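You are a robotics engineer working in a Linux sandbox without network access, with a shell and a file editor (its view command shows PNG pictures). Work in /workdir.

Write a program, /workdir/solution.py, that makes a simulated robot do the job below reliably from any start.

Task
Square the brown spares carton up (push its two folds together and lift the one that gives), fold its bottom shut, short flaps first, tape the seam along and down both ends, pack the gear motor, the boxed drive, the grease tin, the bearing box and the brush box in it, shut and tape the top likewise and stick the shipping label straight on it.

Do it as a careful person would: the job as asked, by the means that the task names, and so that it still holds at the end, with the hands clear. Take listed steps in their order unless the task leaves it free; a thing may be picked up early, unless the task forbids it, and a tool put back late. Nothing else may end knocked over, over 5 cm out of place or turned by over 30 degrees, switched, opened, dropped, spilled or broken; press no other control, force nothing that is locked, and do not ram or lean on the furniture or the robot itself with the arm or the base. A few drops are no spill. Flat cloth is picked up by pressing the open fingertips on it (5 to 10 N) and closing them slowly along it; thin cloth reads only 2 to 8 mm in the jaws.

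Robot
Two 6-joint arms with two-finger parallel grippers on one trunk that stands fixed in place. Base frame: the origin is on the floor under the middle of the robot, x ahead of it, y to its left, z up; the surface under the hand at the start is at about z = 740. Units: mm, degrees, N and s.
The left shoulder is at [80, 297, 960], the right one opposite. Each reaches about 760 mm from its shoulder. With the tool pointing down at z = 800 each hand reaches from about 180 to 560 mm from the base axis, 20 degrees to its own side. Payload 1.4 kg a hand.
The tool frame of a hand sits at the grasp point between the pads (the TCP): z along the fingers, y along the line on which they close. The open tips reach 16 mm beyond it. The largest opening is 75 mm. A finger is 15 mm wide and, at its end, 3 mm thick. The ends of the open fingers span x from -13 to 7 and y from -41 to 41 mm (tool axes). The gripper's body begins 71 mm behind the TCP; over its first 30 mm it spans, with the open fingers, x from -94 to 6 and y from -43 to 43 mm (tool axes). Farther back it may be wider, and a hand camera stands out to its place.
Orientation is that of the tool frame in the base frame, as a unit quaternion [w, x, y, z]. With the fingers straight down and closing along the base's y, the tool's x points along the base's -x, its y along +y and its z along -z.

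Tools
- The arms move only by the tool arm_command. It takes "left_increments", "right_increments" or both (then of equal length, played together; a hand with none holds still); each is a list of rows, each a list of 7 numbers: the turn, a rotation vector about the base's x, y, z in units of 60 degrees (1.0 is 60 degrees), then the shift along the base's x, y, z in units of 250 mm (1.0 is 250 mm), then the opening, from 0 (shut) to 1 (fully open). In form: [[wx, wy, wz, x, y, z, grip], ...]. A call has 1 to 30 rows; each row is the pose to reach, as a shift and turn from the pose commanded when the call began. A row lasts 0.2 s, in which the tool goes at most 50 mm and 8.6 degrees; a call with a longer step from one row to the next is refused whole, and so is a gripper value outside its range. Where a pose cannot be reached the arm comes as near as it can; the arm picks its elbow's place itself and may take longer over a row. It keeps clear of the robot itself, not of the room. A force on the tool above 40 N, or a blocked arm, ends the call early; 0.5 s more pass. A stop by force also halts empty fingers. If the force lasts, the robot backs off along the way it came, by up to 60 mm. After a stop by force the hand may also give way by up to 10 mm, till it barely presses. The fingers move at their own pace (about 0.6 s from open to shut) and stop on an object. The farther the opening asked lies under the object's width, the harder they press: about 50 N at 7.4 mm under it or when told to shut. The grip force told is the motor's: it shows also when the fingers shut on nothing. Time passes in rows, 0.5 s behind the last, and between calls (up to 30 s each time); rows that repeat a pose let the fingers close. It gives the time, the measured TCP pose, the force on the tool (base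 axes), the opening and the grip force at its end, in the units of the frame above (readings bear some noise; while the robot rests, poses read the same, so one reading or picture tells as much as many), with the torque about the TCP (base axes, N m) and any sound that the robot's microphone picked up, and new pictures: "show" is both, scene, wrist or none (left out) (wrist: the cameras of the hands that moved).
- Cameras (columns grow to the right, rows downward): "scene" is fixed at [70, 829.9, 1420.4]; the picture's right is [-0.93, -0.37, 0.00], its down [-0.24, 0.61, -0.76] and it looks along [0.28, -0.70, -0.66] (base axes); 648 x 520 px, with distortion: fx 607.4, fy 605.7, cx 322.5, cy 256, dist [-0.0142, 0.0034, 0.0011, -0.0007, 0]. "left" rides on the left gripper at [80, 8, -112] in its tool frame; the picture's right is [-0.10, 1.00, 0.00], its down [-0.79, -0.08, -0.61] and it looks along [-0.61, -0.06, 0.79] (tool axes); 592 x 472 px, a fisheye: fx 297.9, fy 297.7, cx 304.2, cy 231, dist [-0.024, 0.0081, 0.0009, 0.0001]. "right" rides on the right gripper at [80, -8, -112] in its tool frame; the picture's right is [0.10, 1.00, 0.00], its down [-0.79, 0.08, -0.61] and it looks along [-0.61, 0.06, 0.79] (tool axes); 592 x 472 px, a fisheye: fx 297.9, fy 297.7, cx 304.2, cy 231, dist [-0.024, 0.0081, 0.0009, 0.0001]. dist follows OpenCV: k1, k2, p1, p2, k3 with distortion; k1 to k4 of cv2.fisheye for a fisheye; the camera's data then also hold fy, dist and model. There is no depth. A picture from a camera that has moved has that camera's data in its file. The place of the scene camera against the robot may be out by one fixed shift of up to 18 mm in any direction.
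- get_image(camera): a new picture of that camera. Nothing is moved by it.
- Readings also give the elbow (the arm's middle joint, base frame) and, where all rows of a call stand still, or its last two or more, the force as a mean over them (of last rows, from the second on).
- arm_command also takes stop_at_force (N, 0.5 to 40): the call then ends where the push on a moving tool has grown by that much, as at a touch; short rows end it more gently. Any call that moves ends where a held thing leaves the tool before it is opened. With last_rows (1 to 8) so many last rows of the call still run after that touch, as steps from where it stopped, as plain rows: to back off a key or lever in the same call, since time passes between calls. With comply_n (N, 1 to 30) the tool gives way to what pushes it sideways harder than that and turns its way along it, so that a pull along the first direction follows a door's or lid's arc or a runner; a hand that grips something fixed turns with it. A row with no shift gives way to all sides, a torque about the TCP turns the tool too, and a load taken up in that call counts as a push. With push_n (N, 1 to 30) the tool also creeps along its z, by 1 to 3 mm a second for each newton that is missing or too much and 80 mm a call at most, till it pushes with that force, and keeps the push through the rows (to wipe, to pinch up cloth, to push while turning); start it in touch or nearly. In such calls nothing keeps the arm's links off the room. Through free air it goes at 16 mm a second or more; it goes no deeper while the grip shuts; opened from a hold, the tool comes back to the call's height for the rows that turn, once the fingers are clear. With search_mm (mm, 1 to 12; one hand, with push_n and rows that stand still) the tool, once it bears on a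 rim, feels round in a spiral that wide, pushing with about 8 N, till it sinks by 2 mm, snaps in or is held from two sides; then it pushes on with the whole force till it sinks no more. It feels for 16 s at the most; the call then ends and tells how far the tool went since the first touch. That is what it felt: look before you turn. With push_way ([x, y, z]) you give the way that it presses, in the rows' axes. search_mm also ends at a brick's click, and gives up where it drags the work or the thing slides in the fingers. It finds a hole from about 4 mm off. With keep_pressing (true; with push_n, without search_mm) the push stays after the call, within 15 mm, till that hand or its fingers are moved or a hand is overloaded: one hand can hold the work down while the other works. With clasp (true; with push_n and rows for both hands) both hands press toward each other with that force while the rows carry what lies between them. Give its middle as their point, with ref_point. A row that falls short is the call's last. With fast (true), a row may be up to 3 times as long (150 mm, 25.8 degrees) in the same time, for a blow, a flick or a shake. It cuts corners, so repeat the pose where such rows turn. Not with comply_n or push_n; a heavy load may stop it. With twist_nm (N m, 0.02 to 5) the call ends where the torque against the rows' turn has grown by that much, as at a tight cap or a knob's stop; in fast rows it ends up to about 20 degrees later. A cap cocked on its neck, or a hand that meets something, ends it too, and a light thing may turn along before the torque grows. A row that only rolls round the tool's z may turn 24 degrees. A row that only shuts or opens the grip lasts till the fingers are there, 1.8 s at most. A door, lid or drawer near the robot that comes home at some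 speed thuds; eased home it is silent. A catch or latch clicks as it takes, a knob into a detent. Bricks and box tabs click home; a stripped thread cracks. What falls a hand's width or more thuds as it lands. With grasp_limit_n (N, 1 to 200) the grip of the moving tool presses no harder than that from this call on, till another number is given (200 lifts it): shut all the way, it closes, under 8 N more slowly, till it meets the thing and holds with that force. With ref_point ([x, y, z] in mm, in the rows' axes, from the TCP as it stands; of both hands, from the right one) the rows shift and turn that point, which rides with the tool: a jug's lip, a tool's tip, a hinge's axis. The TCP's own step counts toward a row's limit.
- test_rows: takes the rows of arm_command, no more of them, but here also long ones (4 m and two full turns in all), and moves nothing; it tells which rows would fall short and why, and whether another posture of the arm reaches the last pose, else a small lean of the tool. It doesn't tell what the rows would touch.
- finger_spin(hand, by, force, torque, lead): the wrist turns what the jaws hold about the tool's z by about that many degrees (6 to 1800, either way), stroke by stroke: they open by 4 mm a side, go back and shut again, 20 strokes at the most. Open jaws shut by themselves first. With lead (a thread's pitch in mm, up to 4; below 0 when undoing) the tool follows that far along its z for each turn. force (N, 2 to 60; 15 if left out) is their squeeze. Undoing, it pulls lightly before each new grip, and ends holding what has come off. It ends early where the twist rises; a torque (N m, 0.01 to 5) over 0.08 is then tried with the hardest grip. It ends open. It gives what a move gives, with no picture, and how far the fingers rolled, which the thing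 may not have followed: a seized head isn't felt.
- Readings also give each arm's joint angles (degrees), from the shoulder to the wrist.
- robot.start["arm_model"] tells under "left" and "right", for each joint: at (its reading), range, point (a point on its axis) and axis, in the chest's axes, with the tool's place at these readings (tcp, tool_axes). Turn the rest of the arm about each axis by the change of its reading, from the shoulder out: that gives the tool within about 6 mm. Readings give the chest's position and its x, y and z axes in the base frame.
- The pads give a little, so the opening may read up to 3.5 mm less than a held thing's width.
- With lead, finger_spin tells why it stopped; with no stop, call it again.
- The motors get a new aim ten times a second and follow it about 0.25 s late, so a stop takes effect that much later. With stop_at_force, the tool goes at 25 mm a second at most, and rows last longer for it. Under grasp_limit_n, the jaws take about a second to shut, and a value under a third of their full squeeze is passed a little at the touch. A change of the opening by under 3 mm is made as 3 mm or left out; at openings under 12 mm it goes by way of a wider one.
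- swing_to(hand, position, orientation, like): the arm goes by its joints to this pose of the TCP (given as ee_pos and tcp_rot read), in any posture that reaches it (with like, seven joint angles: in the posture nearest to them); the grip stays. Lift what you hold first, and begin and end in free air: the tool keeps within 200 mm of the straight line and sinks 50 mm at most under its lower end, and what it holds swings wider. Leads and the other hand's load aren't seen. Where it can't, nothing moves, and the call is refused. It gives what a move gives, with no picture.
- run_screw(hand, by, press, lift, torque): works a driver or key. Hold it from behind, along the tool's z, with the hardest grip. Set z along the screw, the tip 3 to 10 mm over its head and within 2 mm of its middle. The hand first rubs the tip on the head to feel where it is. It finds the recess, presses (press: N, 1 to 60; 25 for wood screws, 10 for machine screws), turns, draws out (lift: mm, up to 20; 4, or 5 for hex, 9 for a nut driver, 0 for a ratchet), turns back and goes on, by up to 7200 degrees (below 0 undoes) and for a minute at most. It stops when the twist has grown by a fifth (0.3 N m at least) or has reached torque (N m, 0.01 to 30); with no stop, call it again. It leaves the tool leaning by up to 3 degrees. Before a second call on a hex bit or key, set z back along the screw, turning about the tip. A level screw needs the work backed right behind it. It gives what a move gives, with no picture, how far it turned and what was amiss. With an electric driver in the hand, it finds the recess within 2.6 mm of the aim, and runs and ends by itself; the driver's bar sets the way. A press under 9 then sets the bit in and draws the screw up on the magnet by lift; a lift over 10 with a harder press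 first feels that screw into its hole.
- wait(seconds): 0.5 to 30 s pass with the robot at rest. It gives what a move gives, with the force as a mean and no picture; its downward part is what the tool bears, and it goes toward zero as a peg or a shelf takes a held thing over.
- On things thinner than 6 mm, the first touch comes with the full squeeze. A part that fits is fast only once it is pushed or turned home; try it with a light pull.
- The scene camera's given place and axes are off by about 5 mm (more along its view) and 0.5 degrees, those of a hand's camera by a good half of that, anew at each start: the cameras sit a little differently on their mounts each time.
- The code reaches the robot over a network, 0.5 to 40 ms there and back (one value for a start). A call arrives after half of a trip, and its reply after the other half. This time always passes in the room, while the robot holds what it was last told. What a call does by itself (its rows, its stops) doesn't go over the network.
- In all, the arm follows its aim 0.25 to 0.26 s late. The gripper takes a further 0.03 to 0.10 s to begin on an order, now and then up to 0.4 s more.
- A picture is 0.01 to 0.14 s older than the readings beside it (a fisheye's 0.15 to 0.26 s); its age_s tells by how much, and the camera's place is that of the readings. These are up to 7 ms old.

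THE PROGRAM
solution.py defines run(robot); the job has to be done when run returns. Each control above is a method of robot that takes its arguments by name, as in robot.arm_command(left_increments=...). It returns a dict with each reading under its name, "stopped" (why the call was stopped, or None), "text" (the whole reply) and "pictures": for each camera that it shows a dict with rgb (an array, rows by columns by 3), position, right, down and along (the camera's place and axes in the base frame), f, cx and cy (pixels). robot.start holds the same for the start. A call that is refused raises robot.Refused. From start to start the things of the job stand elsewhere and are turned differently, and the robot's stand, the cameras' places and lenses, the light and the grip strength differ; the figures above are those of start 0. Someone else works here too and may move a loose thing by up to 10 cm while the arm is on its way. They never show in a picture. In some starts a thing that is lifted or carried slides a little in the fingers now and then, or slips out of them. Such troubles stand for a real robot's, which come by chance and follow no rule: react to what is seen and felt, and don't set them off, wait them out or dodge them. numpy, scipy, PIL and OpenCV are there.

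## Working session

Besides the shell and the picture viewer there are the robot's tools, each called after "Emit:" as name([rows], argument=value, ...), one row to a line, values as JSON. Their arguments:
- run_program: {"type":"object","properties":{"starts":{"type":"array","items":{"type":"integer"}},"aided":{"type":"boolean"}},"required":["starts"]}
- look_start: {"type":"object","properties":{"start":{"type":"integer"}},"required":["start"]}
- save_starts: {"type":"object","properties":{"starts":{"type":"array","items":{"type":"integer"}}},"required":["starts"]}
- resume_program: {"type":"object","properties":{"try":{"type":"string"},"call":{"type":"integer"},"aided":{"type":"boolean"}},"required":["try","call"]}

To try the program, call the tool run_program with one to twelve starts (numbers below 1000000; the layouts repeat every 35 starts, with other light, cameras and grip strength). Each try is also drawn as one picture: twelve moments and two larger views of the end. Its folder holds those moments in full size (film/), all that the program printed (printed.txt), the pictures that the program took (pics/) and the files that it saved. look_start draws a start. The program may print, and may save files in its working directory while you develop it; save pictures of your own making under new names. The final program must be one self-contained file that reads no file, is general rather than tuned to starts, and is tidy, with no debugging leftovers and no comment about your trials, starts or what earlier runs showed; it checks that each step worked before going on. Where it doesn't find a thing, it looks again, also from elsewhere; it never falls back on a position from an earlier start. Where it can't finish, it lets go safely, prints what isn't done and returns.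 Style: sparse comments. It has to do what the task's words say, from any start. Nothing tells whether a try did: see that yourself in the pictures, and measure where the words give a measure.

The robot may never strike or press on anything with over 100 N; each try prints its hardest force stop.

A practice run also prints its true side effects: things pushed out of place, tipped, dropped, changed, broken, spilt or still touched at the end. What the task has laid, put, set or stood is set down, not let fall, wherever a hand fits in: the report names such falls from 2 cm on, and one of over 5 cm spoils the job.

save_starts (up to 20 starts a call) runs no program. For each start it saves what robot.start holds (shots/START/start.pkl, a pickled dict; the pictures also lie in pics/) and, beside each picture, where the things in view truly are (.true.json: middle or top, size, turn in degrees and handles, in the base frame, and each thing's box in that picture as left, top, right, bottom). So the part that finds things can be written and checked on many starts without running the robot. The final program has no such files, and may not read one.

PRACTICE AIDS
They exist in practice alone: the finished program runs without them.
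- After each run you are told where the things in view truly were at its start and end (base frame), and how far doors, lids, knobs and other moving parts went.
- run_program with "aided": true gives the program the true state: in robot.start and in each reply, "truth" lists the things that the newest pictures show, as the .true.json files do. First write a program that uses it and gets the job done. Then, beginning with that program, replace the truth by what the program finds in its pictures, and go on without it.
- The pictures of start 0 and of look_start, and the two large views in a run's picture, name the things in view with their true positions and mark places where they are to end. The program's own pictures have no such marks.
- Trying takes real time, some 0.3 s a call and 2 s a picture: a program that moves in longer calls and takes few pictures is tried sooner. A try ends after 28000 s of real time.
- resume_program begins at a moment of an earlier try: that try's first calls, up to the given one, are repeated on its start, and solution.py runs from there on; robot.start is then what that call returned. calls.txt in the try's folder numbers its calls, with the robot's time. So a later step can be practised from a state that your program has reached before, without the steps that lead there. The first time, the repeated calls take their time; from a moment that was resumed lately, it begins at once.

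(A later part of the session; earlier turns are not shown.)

```bash
cd /workdir; cat src/core.py src/arms.py
```

```text
"""Set up the brown spares carton, tape its bottom, pack it, tape its top and label it."""
from copy import copy
from itertools import product

import cv2
import numpy as np
from scipy.spatial.transform import Rotation

X, Y, Z = EYE = np.eye(3)
HANDS = ('left', 'right')
SIDE = {'left': 1, 'right': -1}
OTHER = {'left': 'right', 'right': 'left'}
TABLE = 740.0
TIP = 16.0
LIMITS = np.array([[-148, 173], [-88, 118], [2, 175], [-88, 88], [2, 178], [-118, 118]], float)
STIFFNESS = np.array([80, 80, 80, 10, 10, 10.0])  # N m per radian


class Failed(Exception):
    """A step did not work."""


# Geometry. Most of these functions take whole batches.

def vec(*a):
    return np.stack(np.broadcast_arrays(*a), -1).astype(float)


def dot(a, b):
    return (a * b).sum(-1)


def norm(a):
    return np.sqrt(dot(a, a))


def unit(a):
    return a / np.maximum(norm(a), 1e-9)[..., None]


def sin(deg):
    return np.sin(np.radians(deg))


def cos(deg):
    return np.cos(np.radians(deg))


def heading(deg):
    return vec(cos(deg), sin(deg), 0)


def azimuth(a):
    return np.degrees(np.arctan2(a[..., 1], a[..., 0]))


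def wrap(deg, period=360):
    return (deg + period / 2) % period - period / 2


def rot(axis, deg):
    w = unit(axis) * np.radians(deg)[..., None]
    return Rotation.from_rotvec(w.reshape(-1, 3)).as_matrix().reshape(*w.shape, 3)


def turn_between(A, B):
    """The rotation vector, in degrees, that takes A to B."""
    return Rotation.from_matrix(B @ np.swapaxes(A, -1, -2)).as_rotvec(degrees=True)


def apply(R, a):
    return dot(R, np.asarray(a)[..., None, :])


def frame(z, x):
    """Tool axes with the fingers along z and the camera's side toward x."""
    z = unit(z)
    x = unit(x - dot(x, z)[..., None] * z)
    x, z = np.broadcast_arrays(x, z)
    return np.stack([x, np.cross(z, x), z], -1)


def aimed(az, tilt, roll=0):
    """Fingers leaning from straight down toward az; with no roll the camera is underneath."""
    return rot(Z, az) @ rot(-Y, tilt) @ frame(-Z, -X) @ rot(Z, roll)


def search(score, lo, hi, size=240, rounds=7, first=None):
    """Maximises a batched score within bounds."""
    rng = np.random.default_rng(1)
    lo, hi = np.asarray(lo, float), np.asarray(hi, float)
    x = rng.uniform(lo, hi, (3 * size, len(lo)))
    if first is not None:
        x = np.vstack([first, x])
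    s = score(x)
    for k in range(rounds):
        best = np.argsort(-s)[:size // 12]
        step = (hi - lo) * .1 * .04 ** (k / rounds)
        new = np.clip(x[rng.choice(best, size)] + step * rng.normal(size=(size, len(lo))), lo, hi)
        x, s = np.vstack([x[best], new]), np.concatenate([s[best], score(new)])
    return x[np.argmax(s)], s.max()


# The arms' kinematics and shape.

def joints_for(hand, p, R):
    """Joint angles for a tool pose, and the degrees left to the nearest stop (below 0: out of reach)."""
    s, x, z = SIDE[hand], R[..., 0], R[..., 2]
    w = p - 166.3 * z - 44 * x - vec(60, 300 * s, 960)
    az = azimuth(w)
    e = heading(az)
    pitch = wrap(np.degrees(np.arctan2(dot(z, e), z[..., 2])) - 135) + 135
    r, h = dot(w, e) - 20 - 74 * sin(pitch), w[..., 2] - 74 * cos(pitch)
    c = (r * r + h * h - 264 ** 2 - 252.25 ** 2) / (2 * 264 * 252.25)
    bend = np.degrees(np.arccos(np.clip(c, -1, 1)))
    q2 = np.degrees(np.arctan2(r, h) - np.arctan2(252.25 * sin(bend), 264 + 252.25 * cos(bend)))
    out = np.degrees(np.arcsin(np.clip(dot(z, heading(az + 90)), -1, 1)))
    x0 = cos(pitch)[..., None] * e - sin(pitch)[..., None] * Z
    roll = np.degrees(np.arctan2(dot(x, np.cross(z, x0)), dot(x, x0)))
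    q = vec(-s * az, q2, bend + 13.76, pitch - q2 - bend - 13.76, 90 + s * out, -s * roll)
    room = np.minimum(q - LIMITS[:, 0], LIMITS[:, 1] - q).min(-1)
    return q, np.minimum(room, (bend - 10) / 2) - 100 * np.maximum(c - 1, 0)


def chain(hand, q):
    """Tool pose, and the six joints' points and axes, at the joint angles q."""
    s = SIDE[hand]
    q1, q2, q3, q4, q5, q6 = np.moveaxis(q, -1, 0)[..., None]
    e, n = heading(-s * q1[..., 0]), heading(90 - s * q1[..., 0])

    def way(t):
        return sin(t) * e + cos(t) * Z

    pitch = q2 + q3 + q4
    base = vec(60, 300 * s, 960) + 0 * e
    shoulder = base + 20 * e
    elbow = shoulder + 264 * way(q2)
    wrist = elbow + 252.25 * way(q2 + q3 - 13.76)
    w, x0 = wrist + 74 * way(pitch), way(pitch + 90)
    z = sin(q5) * way(pitch) - s * cos(q5) * n
    R = frame(z, cos(q6) * x0 - s * sin(q6) * np.cross(z, x0))
    points = np.stack([base, shoulder, elbow, wrist, w, w], -2)
    return w + 44 * R[..., 0] + 166.3 * z, R, points, np.stack([-s * Z + 0 * e, n, n, n, -s * x0, -s * z], -2)


def pressing(hand, p, R, *loads):
    """The pose to command so that the soft arm rests at (p, R) while it exerts the loads (force, point)."""
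    q, room = joints_for(hand, p, R)
    if room < -5:
        return p, R
    points, axes = chain(hand, q)[2:]
    torque = sum(dot(axes, np.cross(at - points, force)) for force, at in loads) / 1000
    return chain(hand, q + np.degrees(torque / STIFFNESS))[:2]


PALM = np.array([(x, y, -77, 12) for x in (-84, -57, -30, -3) for y in (-33, -11, 11, 33)]
                + [(-44, 0, z, 31) for z in (-110, -140, -170)] + [(-80, 0, -96, 15), (91, -8, -124, 22), (91, 8, -124, 22)]
                + [(x, 0, -122, 12) for x in (0, 22, 44, 66)], float)
FINGER = np.array([(x, r, z, r) for z, r, xs in ((14, 2, (-6, 5)), (2, 3.5, (-17, -7, 4)), (-12, 6, (-28, -14, 1)),
                                                 (-28, 8, (-42, -22, -1)), (-48, 11, (-80, -55, -30, -4))) for x in xs], float)


def hand_balls(opening, fingers=True):
    """The gripper as balls (x, y, z, radius) in the tool's axes."""
    one = FINGER + (0, opening / 2, 0, 0)
    return np.vstack([one, one * (1, -1, 1, 1), PALM]) if fingers else PALM


def arm_balls(hand, q, balls):
    """Centres and radii of the given balls, which ride on the tool, and of those of the arm."""
    p, R, at, axes = chain(hand, q)
    up = -SIDE[hand] * axes[..., 4, :]
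    shoulder, elbow, wrist, w = (at[..., k, :] for k in (1, 2, 3, 4))
    links = [(w + t * up, 31) for t in (15, -15, -45, -70)] + [(wrist + t * axes[..., 3, :], 33) for t in (-15, 15)]
    links += [(wrist + t * (elbow - wrist), 37) for t in np.linspace(.15, 1, 6)]
    links += [(elbow + t * (shoulder - elbow), 42) for t in (.2, .4, .6)]
    centres = np.concatenate([p[..., None, :] + balls[:, :3] @ np.swapaxes(R, -1, -2), np.stack([c for c, _ in links], -2)], -2)
    return centres, np.concatenate([balls[:, 3], [r for _, r in links]])


def block(centre, az, size):
    """An upright box on the table, as middle, axes and half sizes."""
    return vec(centre[0], centre[1], TABLE + size[2] / 2), rot(Z, az), np.array(size) / 2


def gaps(centres, radii, boxes):
    """The distance from each ball to the nearest box."""
    flat = centres.reshape(-1, 3).astype(np.float32)
    least = np.full(len(flat), 999, np.float32)
    for middle, axes, half in boxes:
        d = np.abs(np.float32(axes.T) @ flat.T - np.float32(middle @ axes)[:, None]) - np.float32(half)[:, None]
        least = np.minimum(least, np.sqrt((np.maximum(d, 0) ** 2).sum(0)) + np.minimum(d.max(0), 0))
    return least.reshape(centres.shape[:-1]) - radii


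def link_box(a, b, r):
    return (a + b) / 2, frame(b - a, X if abs(unit(b - a)[0]) < .9 else Y), vec(r, r, norm(b - a) / 2 + r / 2)


def arm_boxes(hand, p, R, opening):
    at, axes = chain(hand, joints_for(hand, p, R)[0])[2:]
    up = -SIDE[hand] * axes[4]
    parts = [((x, s * (opening / 2 + y), z), (dx, y, dz)) for s in (1, -1)
             for x, y, z, dx, dz in ((-5, 3.5, 7, 12, 9), (-15, 7, -12, 22, 10), (-40, 13, -46, 47, 24))]
    parts += [((-44, 0, -78), (51, 45, 10)), ((-44, 0, -140), (30, 30, 56)), ((46, 0, -124), (62, 24, 18))]
    return [(p + R @ vec(*c), R, vec(*half)) for c, half in parts] + [
        link_box(at[4] + 15 * up, at[4] - 74 * up, 34), link_box(at[2], at[3], 36), link_box(at[1], at[2], 40)]


TOP = (vec(400, 0, TABLE - 200), EYE, vec(1500, 1500, 200))
TRUNK = [(vec(60, 300 * s, 850), EYE, vec(50, 50, 115)) for s in (1, -1)] + [
    (vec(-80, 0, 1100), EYE, vec(55, 50, 400)), (vec(0, 0, 750), EYE, vec(162, 460, 112))]


def ease(hand, p, R, balls, boxes, joints=True):
    """How well poses can be taken: the least of the joints' room in degrees and the clearance in millimetres."""
    q, room = joints_for(hand, p, R)
    clear = gaps(*arm_balls(hand, q, balls), boxes).min(-1)
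    return np.minimum(room, clear) if joints else clear


CAMERA = {h: vec(80, 8 * SIDE[h], -112) for h in HANDS}


def tipped(point, R, grip=0):
    """The waypoint that puts the fingertips at a point."""
    return point - TIP * R[..., 2], R, grip


def pushing(hand, point, R, force, grip=0):
    return (*pressing(hand, *tipped(point, R)[:2], (force, point)), grip)


def between(A, B, f):
    w = turn_between(A, B)
    return rot(w, f * norm(w)) @ A


def reachable(hand, p, R, grip):
    q, room = joints_for(hand, p, R)
    return (p, R, grip) if room > 0 else (*chain(hand, np.clip(q, np.maximum(LIMITS[:, 0], (-180, -90, 24, -90, 0, -180)), LIMITS[:, 1]))[:2], grip)


class Arms:
    """Moves the arms through waypoints (place, axes, grip) and keeps their readings."""

    def __init__(self, robot):
        self.robot, self.read = robot, dict(robot.start)
        self.aim = {h: (*self.pose(h), min(1, self.opening(h) / 75)) for h in HANDS}

    def pose(self, hand):
        R = Rotation.from_quat(np.roll(self.read[hand + '_tcp_rot'], -1)).as_matrix()
        return np.array(self.read[hand + '_ee_pos'], float), R

    def tip(self, hand):
        p, R = self.pose(hand)
        return p + TIP * R[:, 2]

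    def off(self, hand):
        return norm(self.pose(hand)[0] - self.aim[hand][0])

    def opening(self, hand):
        return self.read[hand + '_opening']

    def ask(self, control, **args):
        reply = getattr(self.robot, control)(**args)
        self.read.update(reply)
        return reply

    def picture(self, hand):
        shot = self.ask('get_image', camera=hand)['pictures'][hand]
        return dict(shot, hand=hand, poses={h: (*self.pose(h), self.opening(h)) for h in HANDS})

    def rows(self, ways, speed, turn):
        rows = {h: [self.aim[h]] for h in ways}
        for i in range(max(map(len, ways.values()))):
            legs = {h: (rows[h][-1], reachable(h, *way[min(i, len(way) - 1)])) for h, way in ways.items()}
            need = max(max(norm(b[0] - a[0]) / speed, norm(turn_between(a[1], b[1])) / turn) for a, b in legs.values())
            n = max(1, int(np.ceil(need * 5 - 1e-6)))
            for h, (a, b) in legs.items():
                rows[h] += [(a[0] + (b[0] - a[0]) * k / n, between(a[1], b[1], k / n), b[2]) for k in range(1, n + 1)]
        return {h: r[1:] for h, r in rows.items()}

    def move(self, ways, speed=120, turn=35, hold=0, **options):
        """Plays a list of waypoints for each named hand. Tells whether an asked-for stop ended it."""
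        rows = {h: r + r[-1:] * hold for h, r in self.rows(ways, speed, turn).items()}
        for i in range(0, len(next(iter(rows.values()))), 30):
            args = {h + '_increments': [[*map(float, turn_between(self.aim[h][1], R) / 60), *map(float, (p - self.aim[h][0]) / 250), float(grip)]
                                        for p, R, grip in r[i:i + 30]] for h, r in rows.items()}
            reply = self.ask('arm_command', **args, **options)
            short = [h for h in rows if any(key.startswith(h + ' hand out of reach') for key in reply)]
            for h, r in rows.items():
                self.aim[h] = r[i:i + 30][-1]
                if reply['stopped'] or h in short:
                    self.aim[h] = (*self.pose(h), self.aim[h][2])
            if reply['stopped'] and 'stop_at_force' in options:
                return True
            if reply['stopped'] or short:
                raise Failed(reply['stopped'] or 'the %s hand fell short' % short[0])
        return False

    def both(self, pairs, **how):
        return self.move(dict(zip(HANDS, zip(*pairs))), **how)

    def lag(self, hand, most):
        """By how much the joints trail their command, as far as a force of `most` explains it."""
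        q = joints_for(hand, *self.pose(hand))[0]
        lag = joints_for(hand, *self.aim[hand][:2])[0] - q
        points, axes = chain(hand, q)[2:]
        give = np.cross(axes, self.tip(hand) - points) / 1000 / STIFFNESS[:, None]
        force = np.linalg.lstsq(give, np.radians(lag), rcond=None)[0]
        return lag * min(1, most / max(norm(force), 1e-6))

    def track(self, goals, within=4, tries=3, most=16, speed=60):
        """Takes hands to waypoints against a load, leading each by what it lags. Tells how far off they stay."""
        for _ in range(tries):
            self.move({h: [(*chain(h, joints_for(h, p, R)[0] + self.lag(h, most))[:2], grip)] for h, (p, R, grip) in goals.items()}, speed=speed)
            off = max(norm(self.tip(h) - p - TIP * R[:, 2]) for h, (p, R, _) in goals.items())
            if off < within:
                break
        return off

    def grip(self, hand, grip, hold=2, **options):
        self.move({hand: [(*self.aim[hand][:2], grip)]}, hold=hold, **options)
        return self.opening(hand)

    def shift(self, hand, by, **how):
        p, R, grip = self.aim[hand]
        self.move({hand: [(p + by, R, grip)]}, **how)

    def route(self, hand, goal, balls, boxes):
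        """Joint angles along a clear way to the goal."""
        a, b = joints_for(hand, *self.aim[hand][:2])[0], joints_for(hand, *goal[:2])[0]
        t = np.linspace(0, 1, 25)
        bumps = np.stack([np.interp(t, (0, .2, .8, 1), y) for y in ((0, 1, 0, 0), (0, 0, 1, 0))], 1)

        def joints(x):
            return a + t[:, None] * (b - a) + bumps @ x.reshape(-1, 2, 6)

        ends = gaps(*arm_balls(hand, np.stack([a, b]), balls), boxes).min(-1) - 2
        wanted = np.minimum(35, np.minimum(ends[0] + 120 * t, ends[1] + 120 * (1 - t)))

        def lack(q):
            stops = np.minimum(q - LIMITS[:, 0], LIMITS[:, 1] - q).min(-1)
            room = np.minimum(stops, q[..., 2] - 24)
            clear = gaps(*arm_balls(hand, q, balls), boxes).min(-1)
            return np.maximum(np.maximum(wanted - clear, 4 * (min(3, room[0, 0], room[0, -1]) - room)), 0).max(-1)

        def score(x):
            q = joints(x)
            return -lack(q) - .03 * norm(np.diff(q, axis=1) * (3, 3, 3, 1.5, 1.5, .7)).sum(-1)

        x = np.zeros(12)
        if lack(joints(x))[0] > 3:
            span = np.tile((25, 45, 45, 40, 30, 40), 2)
            x = search(score, -span, span, size=96, rounds=8, first=x)[0]
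            if lack(joints(x))[0] > 25:
                raise Failed('no clear way for the %s hand' % hand)
        return joints(x)[0]

    def travel(self, goals, boxes, loads=None, speed=220):
        """Takes hands through free air to their waypoints, together where they stay well apart."""
        ways = {}
        for hand, goal in goals.items():
            other = OTHER[hand]
            p, R, grip = goals[other] if other in ways else self.aim[other]
            balls = hand_balls(75 * max(goal[2], self.aim[hand][2]))
            balls = np.vstack([balls, loads[hand]]) if loads and hand in loads else balls
            q = self.route(hand, goal, balls, [TOP] + TRUNK + boxes + arm_boxes(other, p, R, 75 * grip))
            ways[hand] = q, balls
        if len(ways) == 2:
            (a, ra), (b, rb) = (arm_balls(h, *ways[h]) for h in HANDS)
            if (norm(a[:, :, None] - b[:, None]) - ra[:, None] - rb).min() > 40:
                return self.follow({h: w[0] for h, w in ways.items()}, goals, speed)
        for hand, (q, _) in ways.items():
            self.follow({hand: q}, goals, speed)

    def follow(self, joints, goals, speed):
        t = np.linspace(0, 24, 241)
        poses = {h: chain(h, np.stack([np.interp(t, range(25), j) for j in q.T], 1))[:2] for h, q in joints.items()}
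        time = np.max([np.maximum(norm(np.diff(p, axis=0)) / speed, norm(turn_between(R[:-1], R[1:])) / 39) for p, R in poses.values()], 0)
        time = np.concatenate([[0], np.cumsum(time)])
        at = np.searchsorted(time, np.linspace(0, time[-1], int(time[-1] * 5) + 2)[1:-1])
        self.move({h: [(p[i], R[i], goals[h][2]) for i in at] + [goals[h]] for h, (p, R) in poses.items()}, speed=245, turn=42)

    def viewpoint(self, hand, target, boxes, az, tilt, far, other=None, grip=0):
        """A waypoint whose camera sees the target from about that direction and distance."""
        p, R, g = other or self.aim[OTHER[hand]]
        boxes = [TOP] + TRUNK + boxes + arm_boxes(OTHER[hand], p, R, 75 * g)
        now = joints_for(hand, *self.aim[hand][:2])[0]

        def poses(x):
            V = aimed(az + x[:, 0], tilt + x[:, 1], x[:, 2])
            R = V @ rot(Y, 19)
            return target - (far + x[:, 3:]) * V[..., 2] - apply(R, CAMERA[hand]), R

        def score(x):
            q, room = joints_for(hand, *poses(x))
            clear = gaps(*arm_balls(hand, q, hand_balls(75 * grip)), boxes).min(-1)
            cost = .1 * np.abs(x[:, 0]) + .3 * np.abs(x[:, 1]) + .05 * np.abs(x[:, 3]) + .05 * np.abs(q - now).max(-1)
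            return 3 * np.minimum(np.minimum(room - 5, clear - 35), 0) - cost

        p, R = poses(search(score, (-60, -20, -180, -100), (60, 20, 180, 100), size=120)[0][None])
        return p[0], R[0], grip
```

```bash
cd /workdir; cat src/world.py src/eyes.py
```

```text
# The things of the job. Sizes are given along their own direction, across it, and upward.

GOODS = ('gear motor', 'boxed drive', 'grease tin', 'bearing box', 'brush box')
SIZES = {'gear motor': (92, 40, 40), 'boxed drive': (85, 50, 32), 'grease tin': (50, 50, 40), 'bearing box': (42, 42, 28),
         'brush box': (56, 36, 22), 'label feeder': (118, 120, 75), 'flat carton': (261, 392, 13), 'tube': (261, 237, 167),
         'lying carton': (185, 167, 237)}
GUN_PARTS = (((-92, -17, 29), (61, 14, 15)), ((30, 9, 29), (60, 54, 29)), ((117, -33, 29), (37, 30, 29)))
LABEL, LABEL_ASIDE = vec(114, 76, 0), 33.0
HALF = vec(118.5, 83.5, 0)
FLAP = 80.0
STANDING, UPRIGHT, FLOOR = 921.5, 841.0, 747.0
# Where each of the goods is to lie, from the carton's middle: away from the robot, and to its left.
SLOTS = dict(zip(GOODS, ((42, -58), (38, 58), (-36, -74), (-36, 72), (-34, 0))))
LEANS = np.arange(-25, 66, 5.0)
SQUEEZE = dict(zip(GOODS, (30, 16, 22, 14, 12)))


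def drum(centre, radius, height):
    return [(centre, (radius * .983, radius * .263, height / 2), turn) for turn in range(0, 180, 30)]


OUTLINES = {'gear motor': [((-19.5, 0, 20), (26.5, 19.5, 19.5), 0), ((21, 0, 20), (14, 19.5, 19.5), 0), ((40.5, 0, 20), (5.5, 5, 5), 0)],
            'grease tin': drum((0, 0, 20), 25, 40),
            'tape gun': [((-93, -17, 29), (60, 11, 13), 0)] + drum((37, 8, 29), 53, 48),
            'label feeder': [((-26, 0, 75), (57, 38, .2), 0)],
            'flat carton': [((0, 0, 6), (50.5, 198, 4.5), 0), ((0, 0, 6), (130.5, 194, 4.5), 0)]}


class Thing:
    def __init__(self, name, centre, az, base=TABLE):
        self.name, self.centre, self.az = name, vec(centre[0], centre[1], base), az

    def at(self, u, v=0, z=0):
        return self.centre + apply(rot(Z, self.az), vec(u, v, z))

    def boxes(self):
        if self.name == 'tape gun':
            return [(self.at(*c), rot(Z, self.az), vec(*half)) for c, half in GUN_PARTS]
        label = [(self.at(-26, 0, 75), rot(Z, self.az), LABEL / 2 + Z)] if self.name == 'label feeder' else []
        size = vec(*SIZES[self.name])
        return [(self.at(0, 0, size[2] / 2), rot(Z, self.az), size / 2)] + label

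    def outline(self):
        """The boxes that make up what a camera sees of the thing."""
        if self.name not in OUTLINES:
            return self.boxes()
        return [(self.at(*c), rot(Z, self.az + turn), vec(*half)) for c, half, turn in OUTLINES[self.name]]

    def varied(self, x):
        thing = copy(self)
        thing.centre, thing.az = self.centre + vec(*x[:2], 0), self.az + x[2]
        return thing


class Carton(Thing):
    """The carton on end. Its direction is that of the seam; even flaps are the short ones, and 90 degrees is shut."""

    def __init__(self, centre, az, hinge, flaps=(0, 0, 0, 0)):
        super().__init__('carton', centre, az)
        self.hinge, self.flaps, self.shear = hinge, np.array(flaps, float), 0.0

    def out(self, k):
        return heading(self.az + 90 * k)

    def facing(self, way):
        return max(range(4), key=lambda k: self.out(k) @ way)

    def crease(self, k):
        return self.centre + (HALF[k % 2] - 1.8) * self.out(k) + (self.hinge - TABLE - 3.8 * (1 - k % 2)) * Z

    def boxes(self, thick=1.8):
        """Walls and flaps; what they are made thicker by is added outside."""
        boxes = []
        for k in range(4):
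            R, top, width = rot(Z, self.az + 90 * k + self.shear * (1 - k % 2)), self.crease(k), HALF[1 - k % 2]
            top = self.centre + rot(Z, self.shear * (k % 2)) @ (top - self.centre)
            F = R @ rot(-Y, self.flaps[k])
            boxes += [(top - (top[2] - TABLE) / 2 * Z + (thick - 1.8) * R[:, 0], R, vec(thick, width, (top[2] - TABLE) / 2)),
                      (top + F @ vec(thick - 1.8, 0, FLAP / 2), F, vec(thick, width - 5, FLAP / 2))]
        return boxes

    def varied(self, x):
        carton = super().varied(x)
        carton.shear, carton.flaps = self.shear + x[3], self.flaps + x[4:]
        return carton

    def outline(self):
        bottom = [(self.at(0, 0, 4), rot(Z, self.az), vec(117, 82, 3))] if self.hinge == UPRIGHT else []
        return self.boxes() + bottom


class Lying(Thing):
    """The carton on its side with an open end toward the robot: the tube on a long wall, or the taped one on a short wall."""
    shear = 0.0

    def outline(self):
        length, _, height = SIZES[self.name]
        erect = Carton((0, 0), *((90, STANDING) if self.name == 'tube' else (0, UPRIGHT)))
        erect.shear = self.shear
        A = rot(Z, self.az) @ rot(-Y, 90)
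        return [(self.at(length / 2, 0, height / 2 * cos(self.shear)) + A @ (c - TABLE * Z), A @ R, half) for c, R, half in erect.outline()]

    def varied(self, x):
        thing = super().varied(x)
        thing.shear = self.shear + x[3]
        return thing


# The tape gun: where it is held, its roller and its centre of mass, and its shape as balls.
HANDLE, ROLLER, GUN_MASS = vec(-55, -17, 20), vec(141, -50, 29), vec(20, -10, 29)
GUN_WEIGHT, ROLLER_RADIUS = 3.8, 13.0
GUN_BALLS = np.array([(x, -17, 29, 17) for x in range(-138, -30, 26)] + [(37 + 26 * cos(a), 8 + 26 * sin(a), 29, 29) for a in range(0, 360, 45)]
                     + [(x, y, z, 14) for x, y in ((95, -18), (95, -45), (118, -22), (141, -50), (141, -14)) for z in (14, 44)], float)
WORKING_GRIP = aimed(180, 0)


# Seeing. A thing is found by its colours, and then its outline is fitted to the edges in the pictures.

def ramp(x, zero, one):
    return np.clip((x - zero) / (one - zero), 0, 1)


def stacked(boxes):
    return [np.array(part) for part in zip(*boxes)]


def edge_marks(boxes, step):
    """Points along the boxes' edges, as their box, the axis along the edge, and their place in half sizes."""
    marks = [(i, axis, *np.roll((t, a, b), axis)) for i, (_, _, half) in enumerate(boxes) for axis in range(3)
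             for n in [int(2 * half[axis] / step + .5)] for t in (2 * np.arange(n) + 1) / max(n, 1) - 1 for a in (-1, 1) for b in (-1, 1)]
    marks = np.array(marks)
    return marks[:, 0].astype(int), marks[:, 1].astype(int), marks[:, 2:]


def marked(boxes, marks):
    middle, axes, half = (part[marks[0]] for part in stacked(boxes))
    return middle + apply(axes, half * marks[2])


def cast(origin, rays, boxes):
    """How far each ray goes to the first box, and the normal of the face that it meets."""
    middle, axes, half = stacked(boxes)
    start = np.einsum('bi,bij->jb', origin - middle, axes)[:, None]
    slope = 1 / (rays @ axes.transpose(2, 1, 0) + 1e-12)
    centre, reach = -start * slope, half.T[:, None] * np.abs(slope)
    enter = (centre - reach).max(0)
    enter[(enter < 0) | (enter > (centre + reach).min(0))] = 1e6
    ray, box = np.arange(len(rays)), enter.argmin(1)
    return enter[ray, box], axes[box, :, (centre - reach)[:, ray, box].argmax(0)]


class View:
    """A hand camera's picture. `error` is the turn about the TCP and the shift by which the hand is off its readings."""
    DOUBT = vec(3, 3, 3, 2.5, 2.5, 2.5)

    def __init__(self, shot):
        self.shot, self.error = shot, np.zeros(6)
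        self.pivot, self.axes = shot['poses'][shot['hand']][0], np.column_stack([shot['right'], shot['down'], shot['along']])
        logs = np.log(cv2.GaussianBlur(np.float32(shot['rgb']), (0, 0), .7) + 6)
        rows, columns = logs.shape[:2]
        grey = np.median(logs[-50:-7, columns // 2 - 40:columns // 2 + 50], (0, 1))  # the gripper's body
        r, g, b = np.moveaxis(logs - grey + grey.mean(), -1, 0)
        light, warm, green = (r + g + b) / 3, r - b, g - (r + b) / 2
        self.tones = np.dstack([light, .7 * warm, green])
        self.free = self.unhidden(rows, columns) * (light > 2.4)
        plain = ramp(np.hypot(warm, 2 * green), .45, .25)
        table = vec(*np.meshgrid(np.arange(340, 620, 8), np.arange(-400, 500, 8)), TABLE)
        lights, usable = self.sample(light, table), self.sample(plain * self.free, table) > .9
        mat = np.median(lights[usable]) if usable.sum() > 30 else np.median(light[plain * self.free > .9])
        even = np.float32((np.abs(light - mat) < .3) * plain * self.free)
        mat = mat + cv2.blur(even * (light - mat), (90, 90)) / (cv2.blur(even, (90, 90)) + .02)
        bright = (light - mat) / np.clip(5.56 - mat, .3, .8)
        yellow, red = ramp(green - .2 * warm, .1, .2) * ramp(warm, .8, 1.1), ramp(-green, .1, .3) * ramp(warm, .3, .7)
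        tin, cloth = ramp(green + .5 * warm, .5, .7) * ramp(warm, .2, 0), ramp(green - .3 * warm, .08, .2) * ramp(warm, .15, 0)
        card = ramp(warm - 1.2 * np.abs(green - .13 * warm), .15, .5) * (1 - yellow) * (1 - red)
        ground = np.maximum(ramp(np.hypot(warm, 2 * green), .7, .3) * ramp(light - mat, -.6, -.3) * ramp(bright, .45, .15),
                            cloth * (1 - tin) * ramp(bright, .45, .15))
        self.colours = dict(card=card, yellow=yellow, red=red, tin=tin, blue=ramp(-warm, .4, .8) * ramp(green, .35, .2),
                            white=plain * ramp(bright, .35, .7), dark=ramp(np.abs(warm) + np.abs(green), .5, .3) * ramp(mat - light, .35, .7),
                            gun=np.maximum(red, card * ramp(warm, .5, 1.1)), tape=card * ramp(warm, 1.15, 1.45), cloth=cloth, any=1 - ground)

    def unhidden(self, rows, columns):
        """The part of the picture that no arm covers."""
        free = np.ones((rows, columns), np.uint8)
        for hand, pose in self.shot['poses'].items():
            for box in arm_boxes(hand, *pose):
                points = marked([box], edge_marks([box], max(box[2]) / 2.5)) - self.shot['position']
                ahead = points[unit(points) @ self.axes[:, 2] > .15]
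                if len(ahead) > 2 and gaps(self.shot['position'], 0, [box]) > 5:
                    cv2.fillConvexPoly(free, cv2.convexHull(np.int32(self.project(ahead + self.shot['position']))), 0)
        return np.float32(cv2.erode(free, np.ones((5, 5), np.uint8)))

    def camera(self, error=None):
        error = self.error if error is None else error
        R = rot(error[:3], norm(error[:3]))
        return self.pivot + R @ (self.shot['position'] - self.pivot) + error[3:], R @ self.axes

    def project(self, points, error=None):
        (place, axes), shot = self.camera(error), self.shot
        x, y, z = np.moveaxis((points - place) @ axes, -1, 0)
        r = np.hypot(x, y) + 1e-9
        angle = np.minimum(np.arctan2(r, z), 1.7)
        scale = angle * np.polyval([*shot['dist'][3::-1], 1], angle ** 2) / r
        return vec(shot['cx'] + shot['f'] * scale * x, shot['cy'] + shot['fy'] * scale * y)

    def sample(self, image, points):
        """The picture at a grid of points."""
        return cv2.remap(np.float32(image), np.float32(self.project(points)), None, cv2.INTER_LINEAR)


class Fit:
    """Fits a thing's outline, and if `loose` the hands' errors too, to the edges in some views."""

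    def __init__(self, views, thing, spread, loose=True, others=()):
        self.views, self.guess, self.others = views, thing, list(others)
        self.spread = np.concatenate([spread] + [View.DOUBT * (1 if loose else 1e-4)] * len(views))
        self.prior = np.concatenate([np.zeros(len(spread))] + [view.error for view in views])
        self.x, self.count = self.prior.copy(), len(spread)
        self.marks = edge_marks(thing.outline(), 9 if thing.name in CARTONS else 4)
        colour = 'card' if thing.name in CARTONS else {'tape gun': 'gun', 'label feeder': 'white'}.get(thing.name, 'any')
        self.images = [np.float32(np.dstack([view.colours[colour], view.tones])) for view in views]

    @property
    def thing(self):
        return self.guess.varied(self.x[:self.count])

    @property
    def errors(self):
        return self.x[self.count:].reshape(-1, 6)

    def edges(self, reach):
        """For each view: the marks in sight, their normals in the picture, their weights, and how like an edge it looks along the normals."""
        boxes = self.thing.outline()
        points, along = marked(boxes, self.marks), stacked(boxes)[1][self.marks[0], :, self.marks[1]]
        for view, error, image in zip(self.views, self.errors, self.images):
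            eye = view.camera(error)[0]
            rays, far = unit(points - eye), norm(points - eye)
            seen = np.flatnonzero(cast(eye, rays, boxes + self.others)[0] > far - 1)
            across = unit(np.cross(rays[seen], along[seen]))
            (a, faces_a), (b, faces_b) = (cast(eye, unit(rays[seen] + s * .004 * across), boxes) for s in (1, -1))
            side = 1.0 * (a < 1e6) - (b < 1e6)
            pixels = view.project(points[seen], error)
            tangent = unit(view.project(points[seen] + along[seen], error) - pixels)
            normal = tangent[:, ::-1] * (1, -1)
            normal *= np.sign(dot(normal, view.project(points[seen] + across, error) - pixels))[:, None]
            keep = (side != 0) | (a < 1e6) & ((np.abs(dot(faces_a, faces_b)) < .8) | (np.abs(a - b) > .04 * far[seen]))
            lines = np.float32(pixels[:, None] + np.arange(-reach - 2, reach + 3)[:, None] * normal[:, None])
            free = cv2.remap(view.free, lines, None, cv2.INTER_NEAREST)
            keep &= free[:, reach:reach + 5].all(1)
            line = cv2.remap(image, lines, None, cv2.INTER_LINEAR)
            step = (.4 * (line[:, 4:] - line[:, :-4]) + .6 * (line[:, 3:-1] - line[:, 1:-3])) * (free[:, 4:] * free[:, :-4])[..., None]
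            contrast = norm(step[..., 1:])
            contrast = contrast / (contrast + .1)
            like = np.where(side[:, None] == 0, contrast, .7 * np.maximum(side[:, None] * step[..., 0], 0) + .3 * contrast)
            weight = np.where(side == 0, .4, 1) * norm(np.cross(rays[seen], along[seen]))
            yield seen[keep], normal[keep], weight[keep], like[keep]

    def support(self):
        """How much of the outline the pictures bear out: as a sum in which the rest counts against it, and as a share."""
        weight, like = (np.concatenate(part) for part in zip(*((w, like.max(1)) for _, _, w, like in self.edges(1))))
        return weight @ (like - .4), weight @ (like > .45) / (weight.sum() + 2)

    def refine(self, widths=(22, 15, 10, 7, 5, 3.5, 2.5, 2, 1.5)):
        for width in widths:
            reach, steps = int(2 * width + 1), .2 * np.eye(len(self.x))
            moved = [marked(self.guess.varied((self.x + step)[:self.count]).outline(), self.marks) for step in (0 * self.x, *steps[:self.count])]
            slopes, offsets, weights = [], [], []
            for k, (seen, normal, weight, like) in enumerate(self.edges(reach)):
                view, error, rows = self.views[k], self.errors[k], np.arange(len(seen))
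                peak = (like[:, 1:-1] >= like[:, :-2]) & (like[:, 1:-1] > like[:, 2:])
                vote = peak * like[:, 1:-1] ** 2 * np.exp(-.5 * (np.arange(1 - reach, reach) / width) ** 2)
                best = vote.argmax(1)
                before, at, after = (like[rows, best + i] for i in range(3))
                offsets.append(best + 1 - reach + np.clip((after - before) / (4 * at - 2 * before - 2 * after + 1e-6), -.5, .5))
                weights.append(weight * vote[rows, best])
                pixels, slope = view.project(moved[0][seen], error), np.zeros((len(seen), len(self.x)))
                for i in range(self.count):
                    slope[:, i] = dot(view.project(moved[i + 1][seen], error) - pixels, normal) / .2
                for i in range(6):
                    slope[:, self.count + 6 * k + i] = dot(view.project(moved[0][seen], error + .2 * np.eye(6)[i]) - pixels, normal) / .2
                slopes.append(slope)
            J, r, w = (np.concatenate(part) for part in (slopes, offsets, weights))
            scale, change = max(1, width / 3), 0 * self.x
            for _ in range(5):
                Jw = J.T * w / (1 + ((r - J @ change) / scale / 1.5) ** 2) / scale ** 2 / 4
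                change = np.linalg.solve(Jw @ J + np.diag(self.spread ** -2), Jw @ r - (self.x - self.prior) / self.spread ** 2)
            self.x = self.x + change
        return self

    def scan(self, i, values):
        """Tries values for one of the thing's numbers and keeps the best."""
        def support(value):
            self.x[i] = value
            return self.support()[0]

        self.x[i] = self.prior[i] = max(values, key=support)


CARTONS = ('flat carton', 'tube', 'carton', 'lying carton')
FINE = (5, 3.5, 2.5, 2, 1.5)
```

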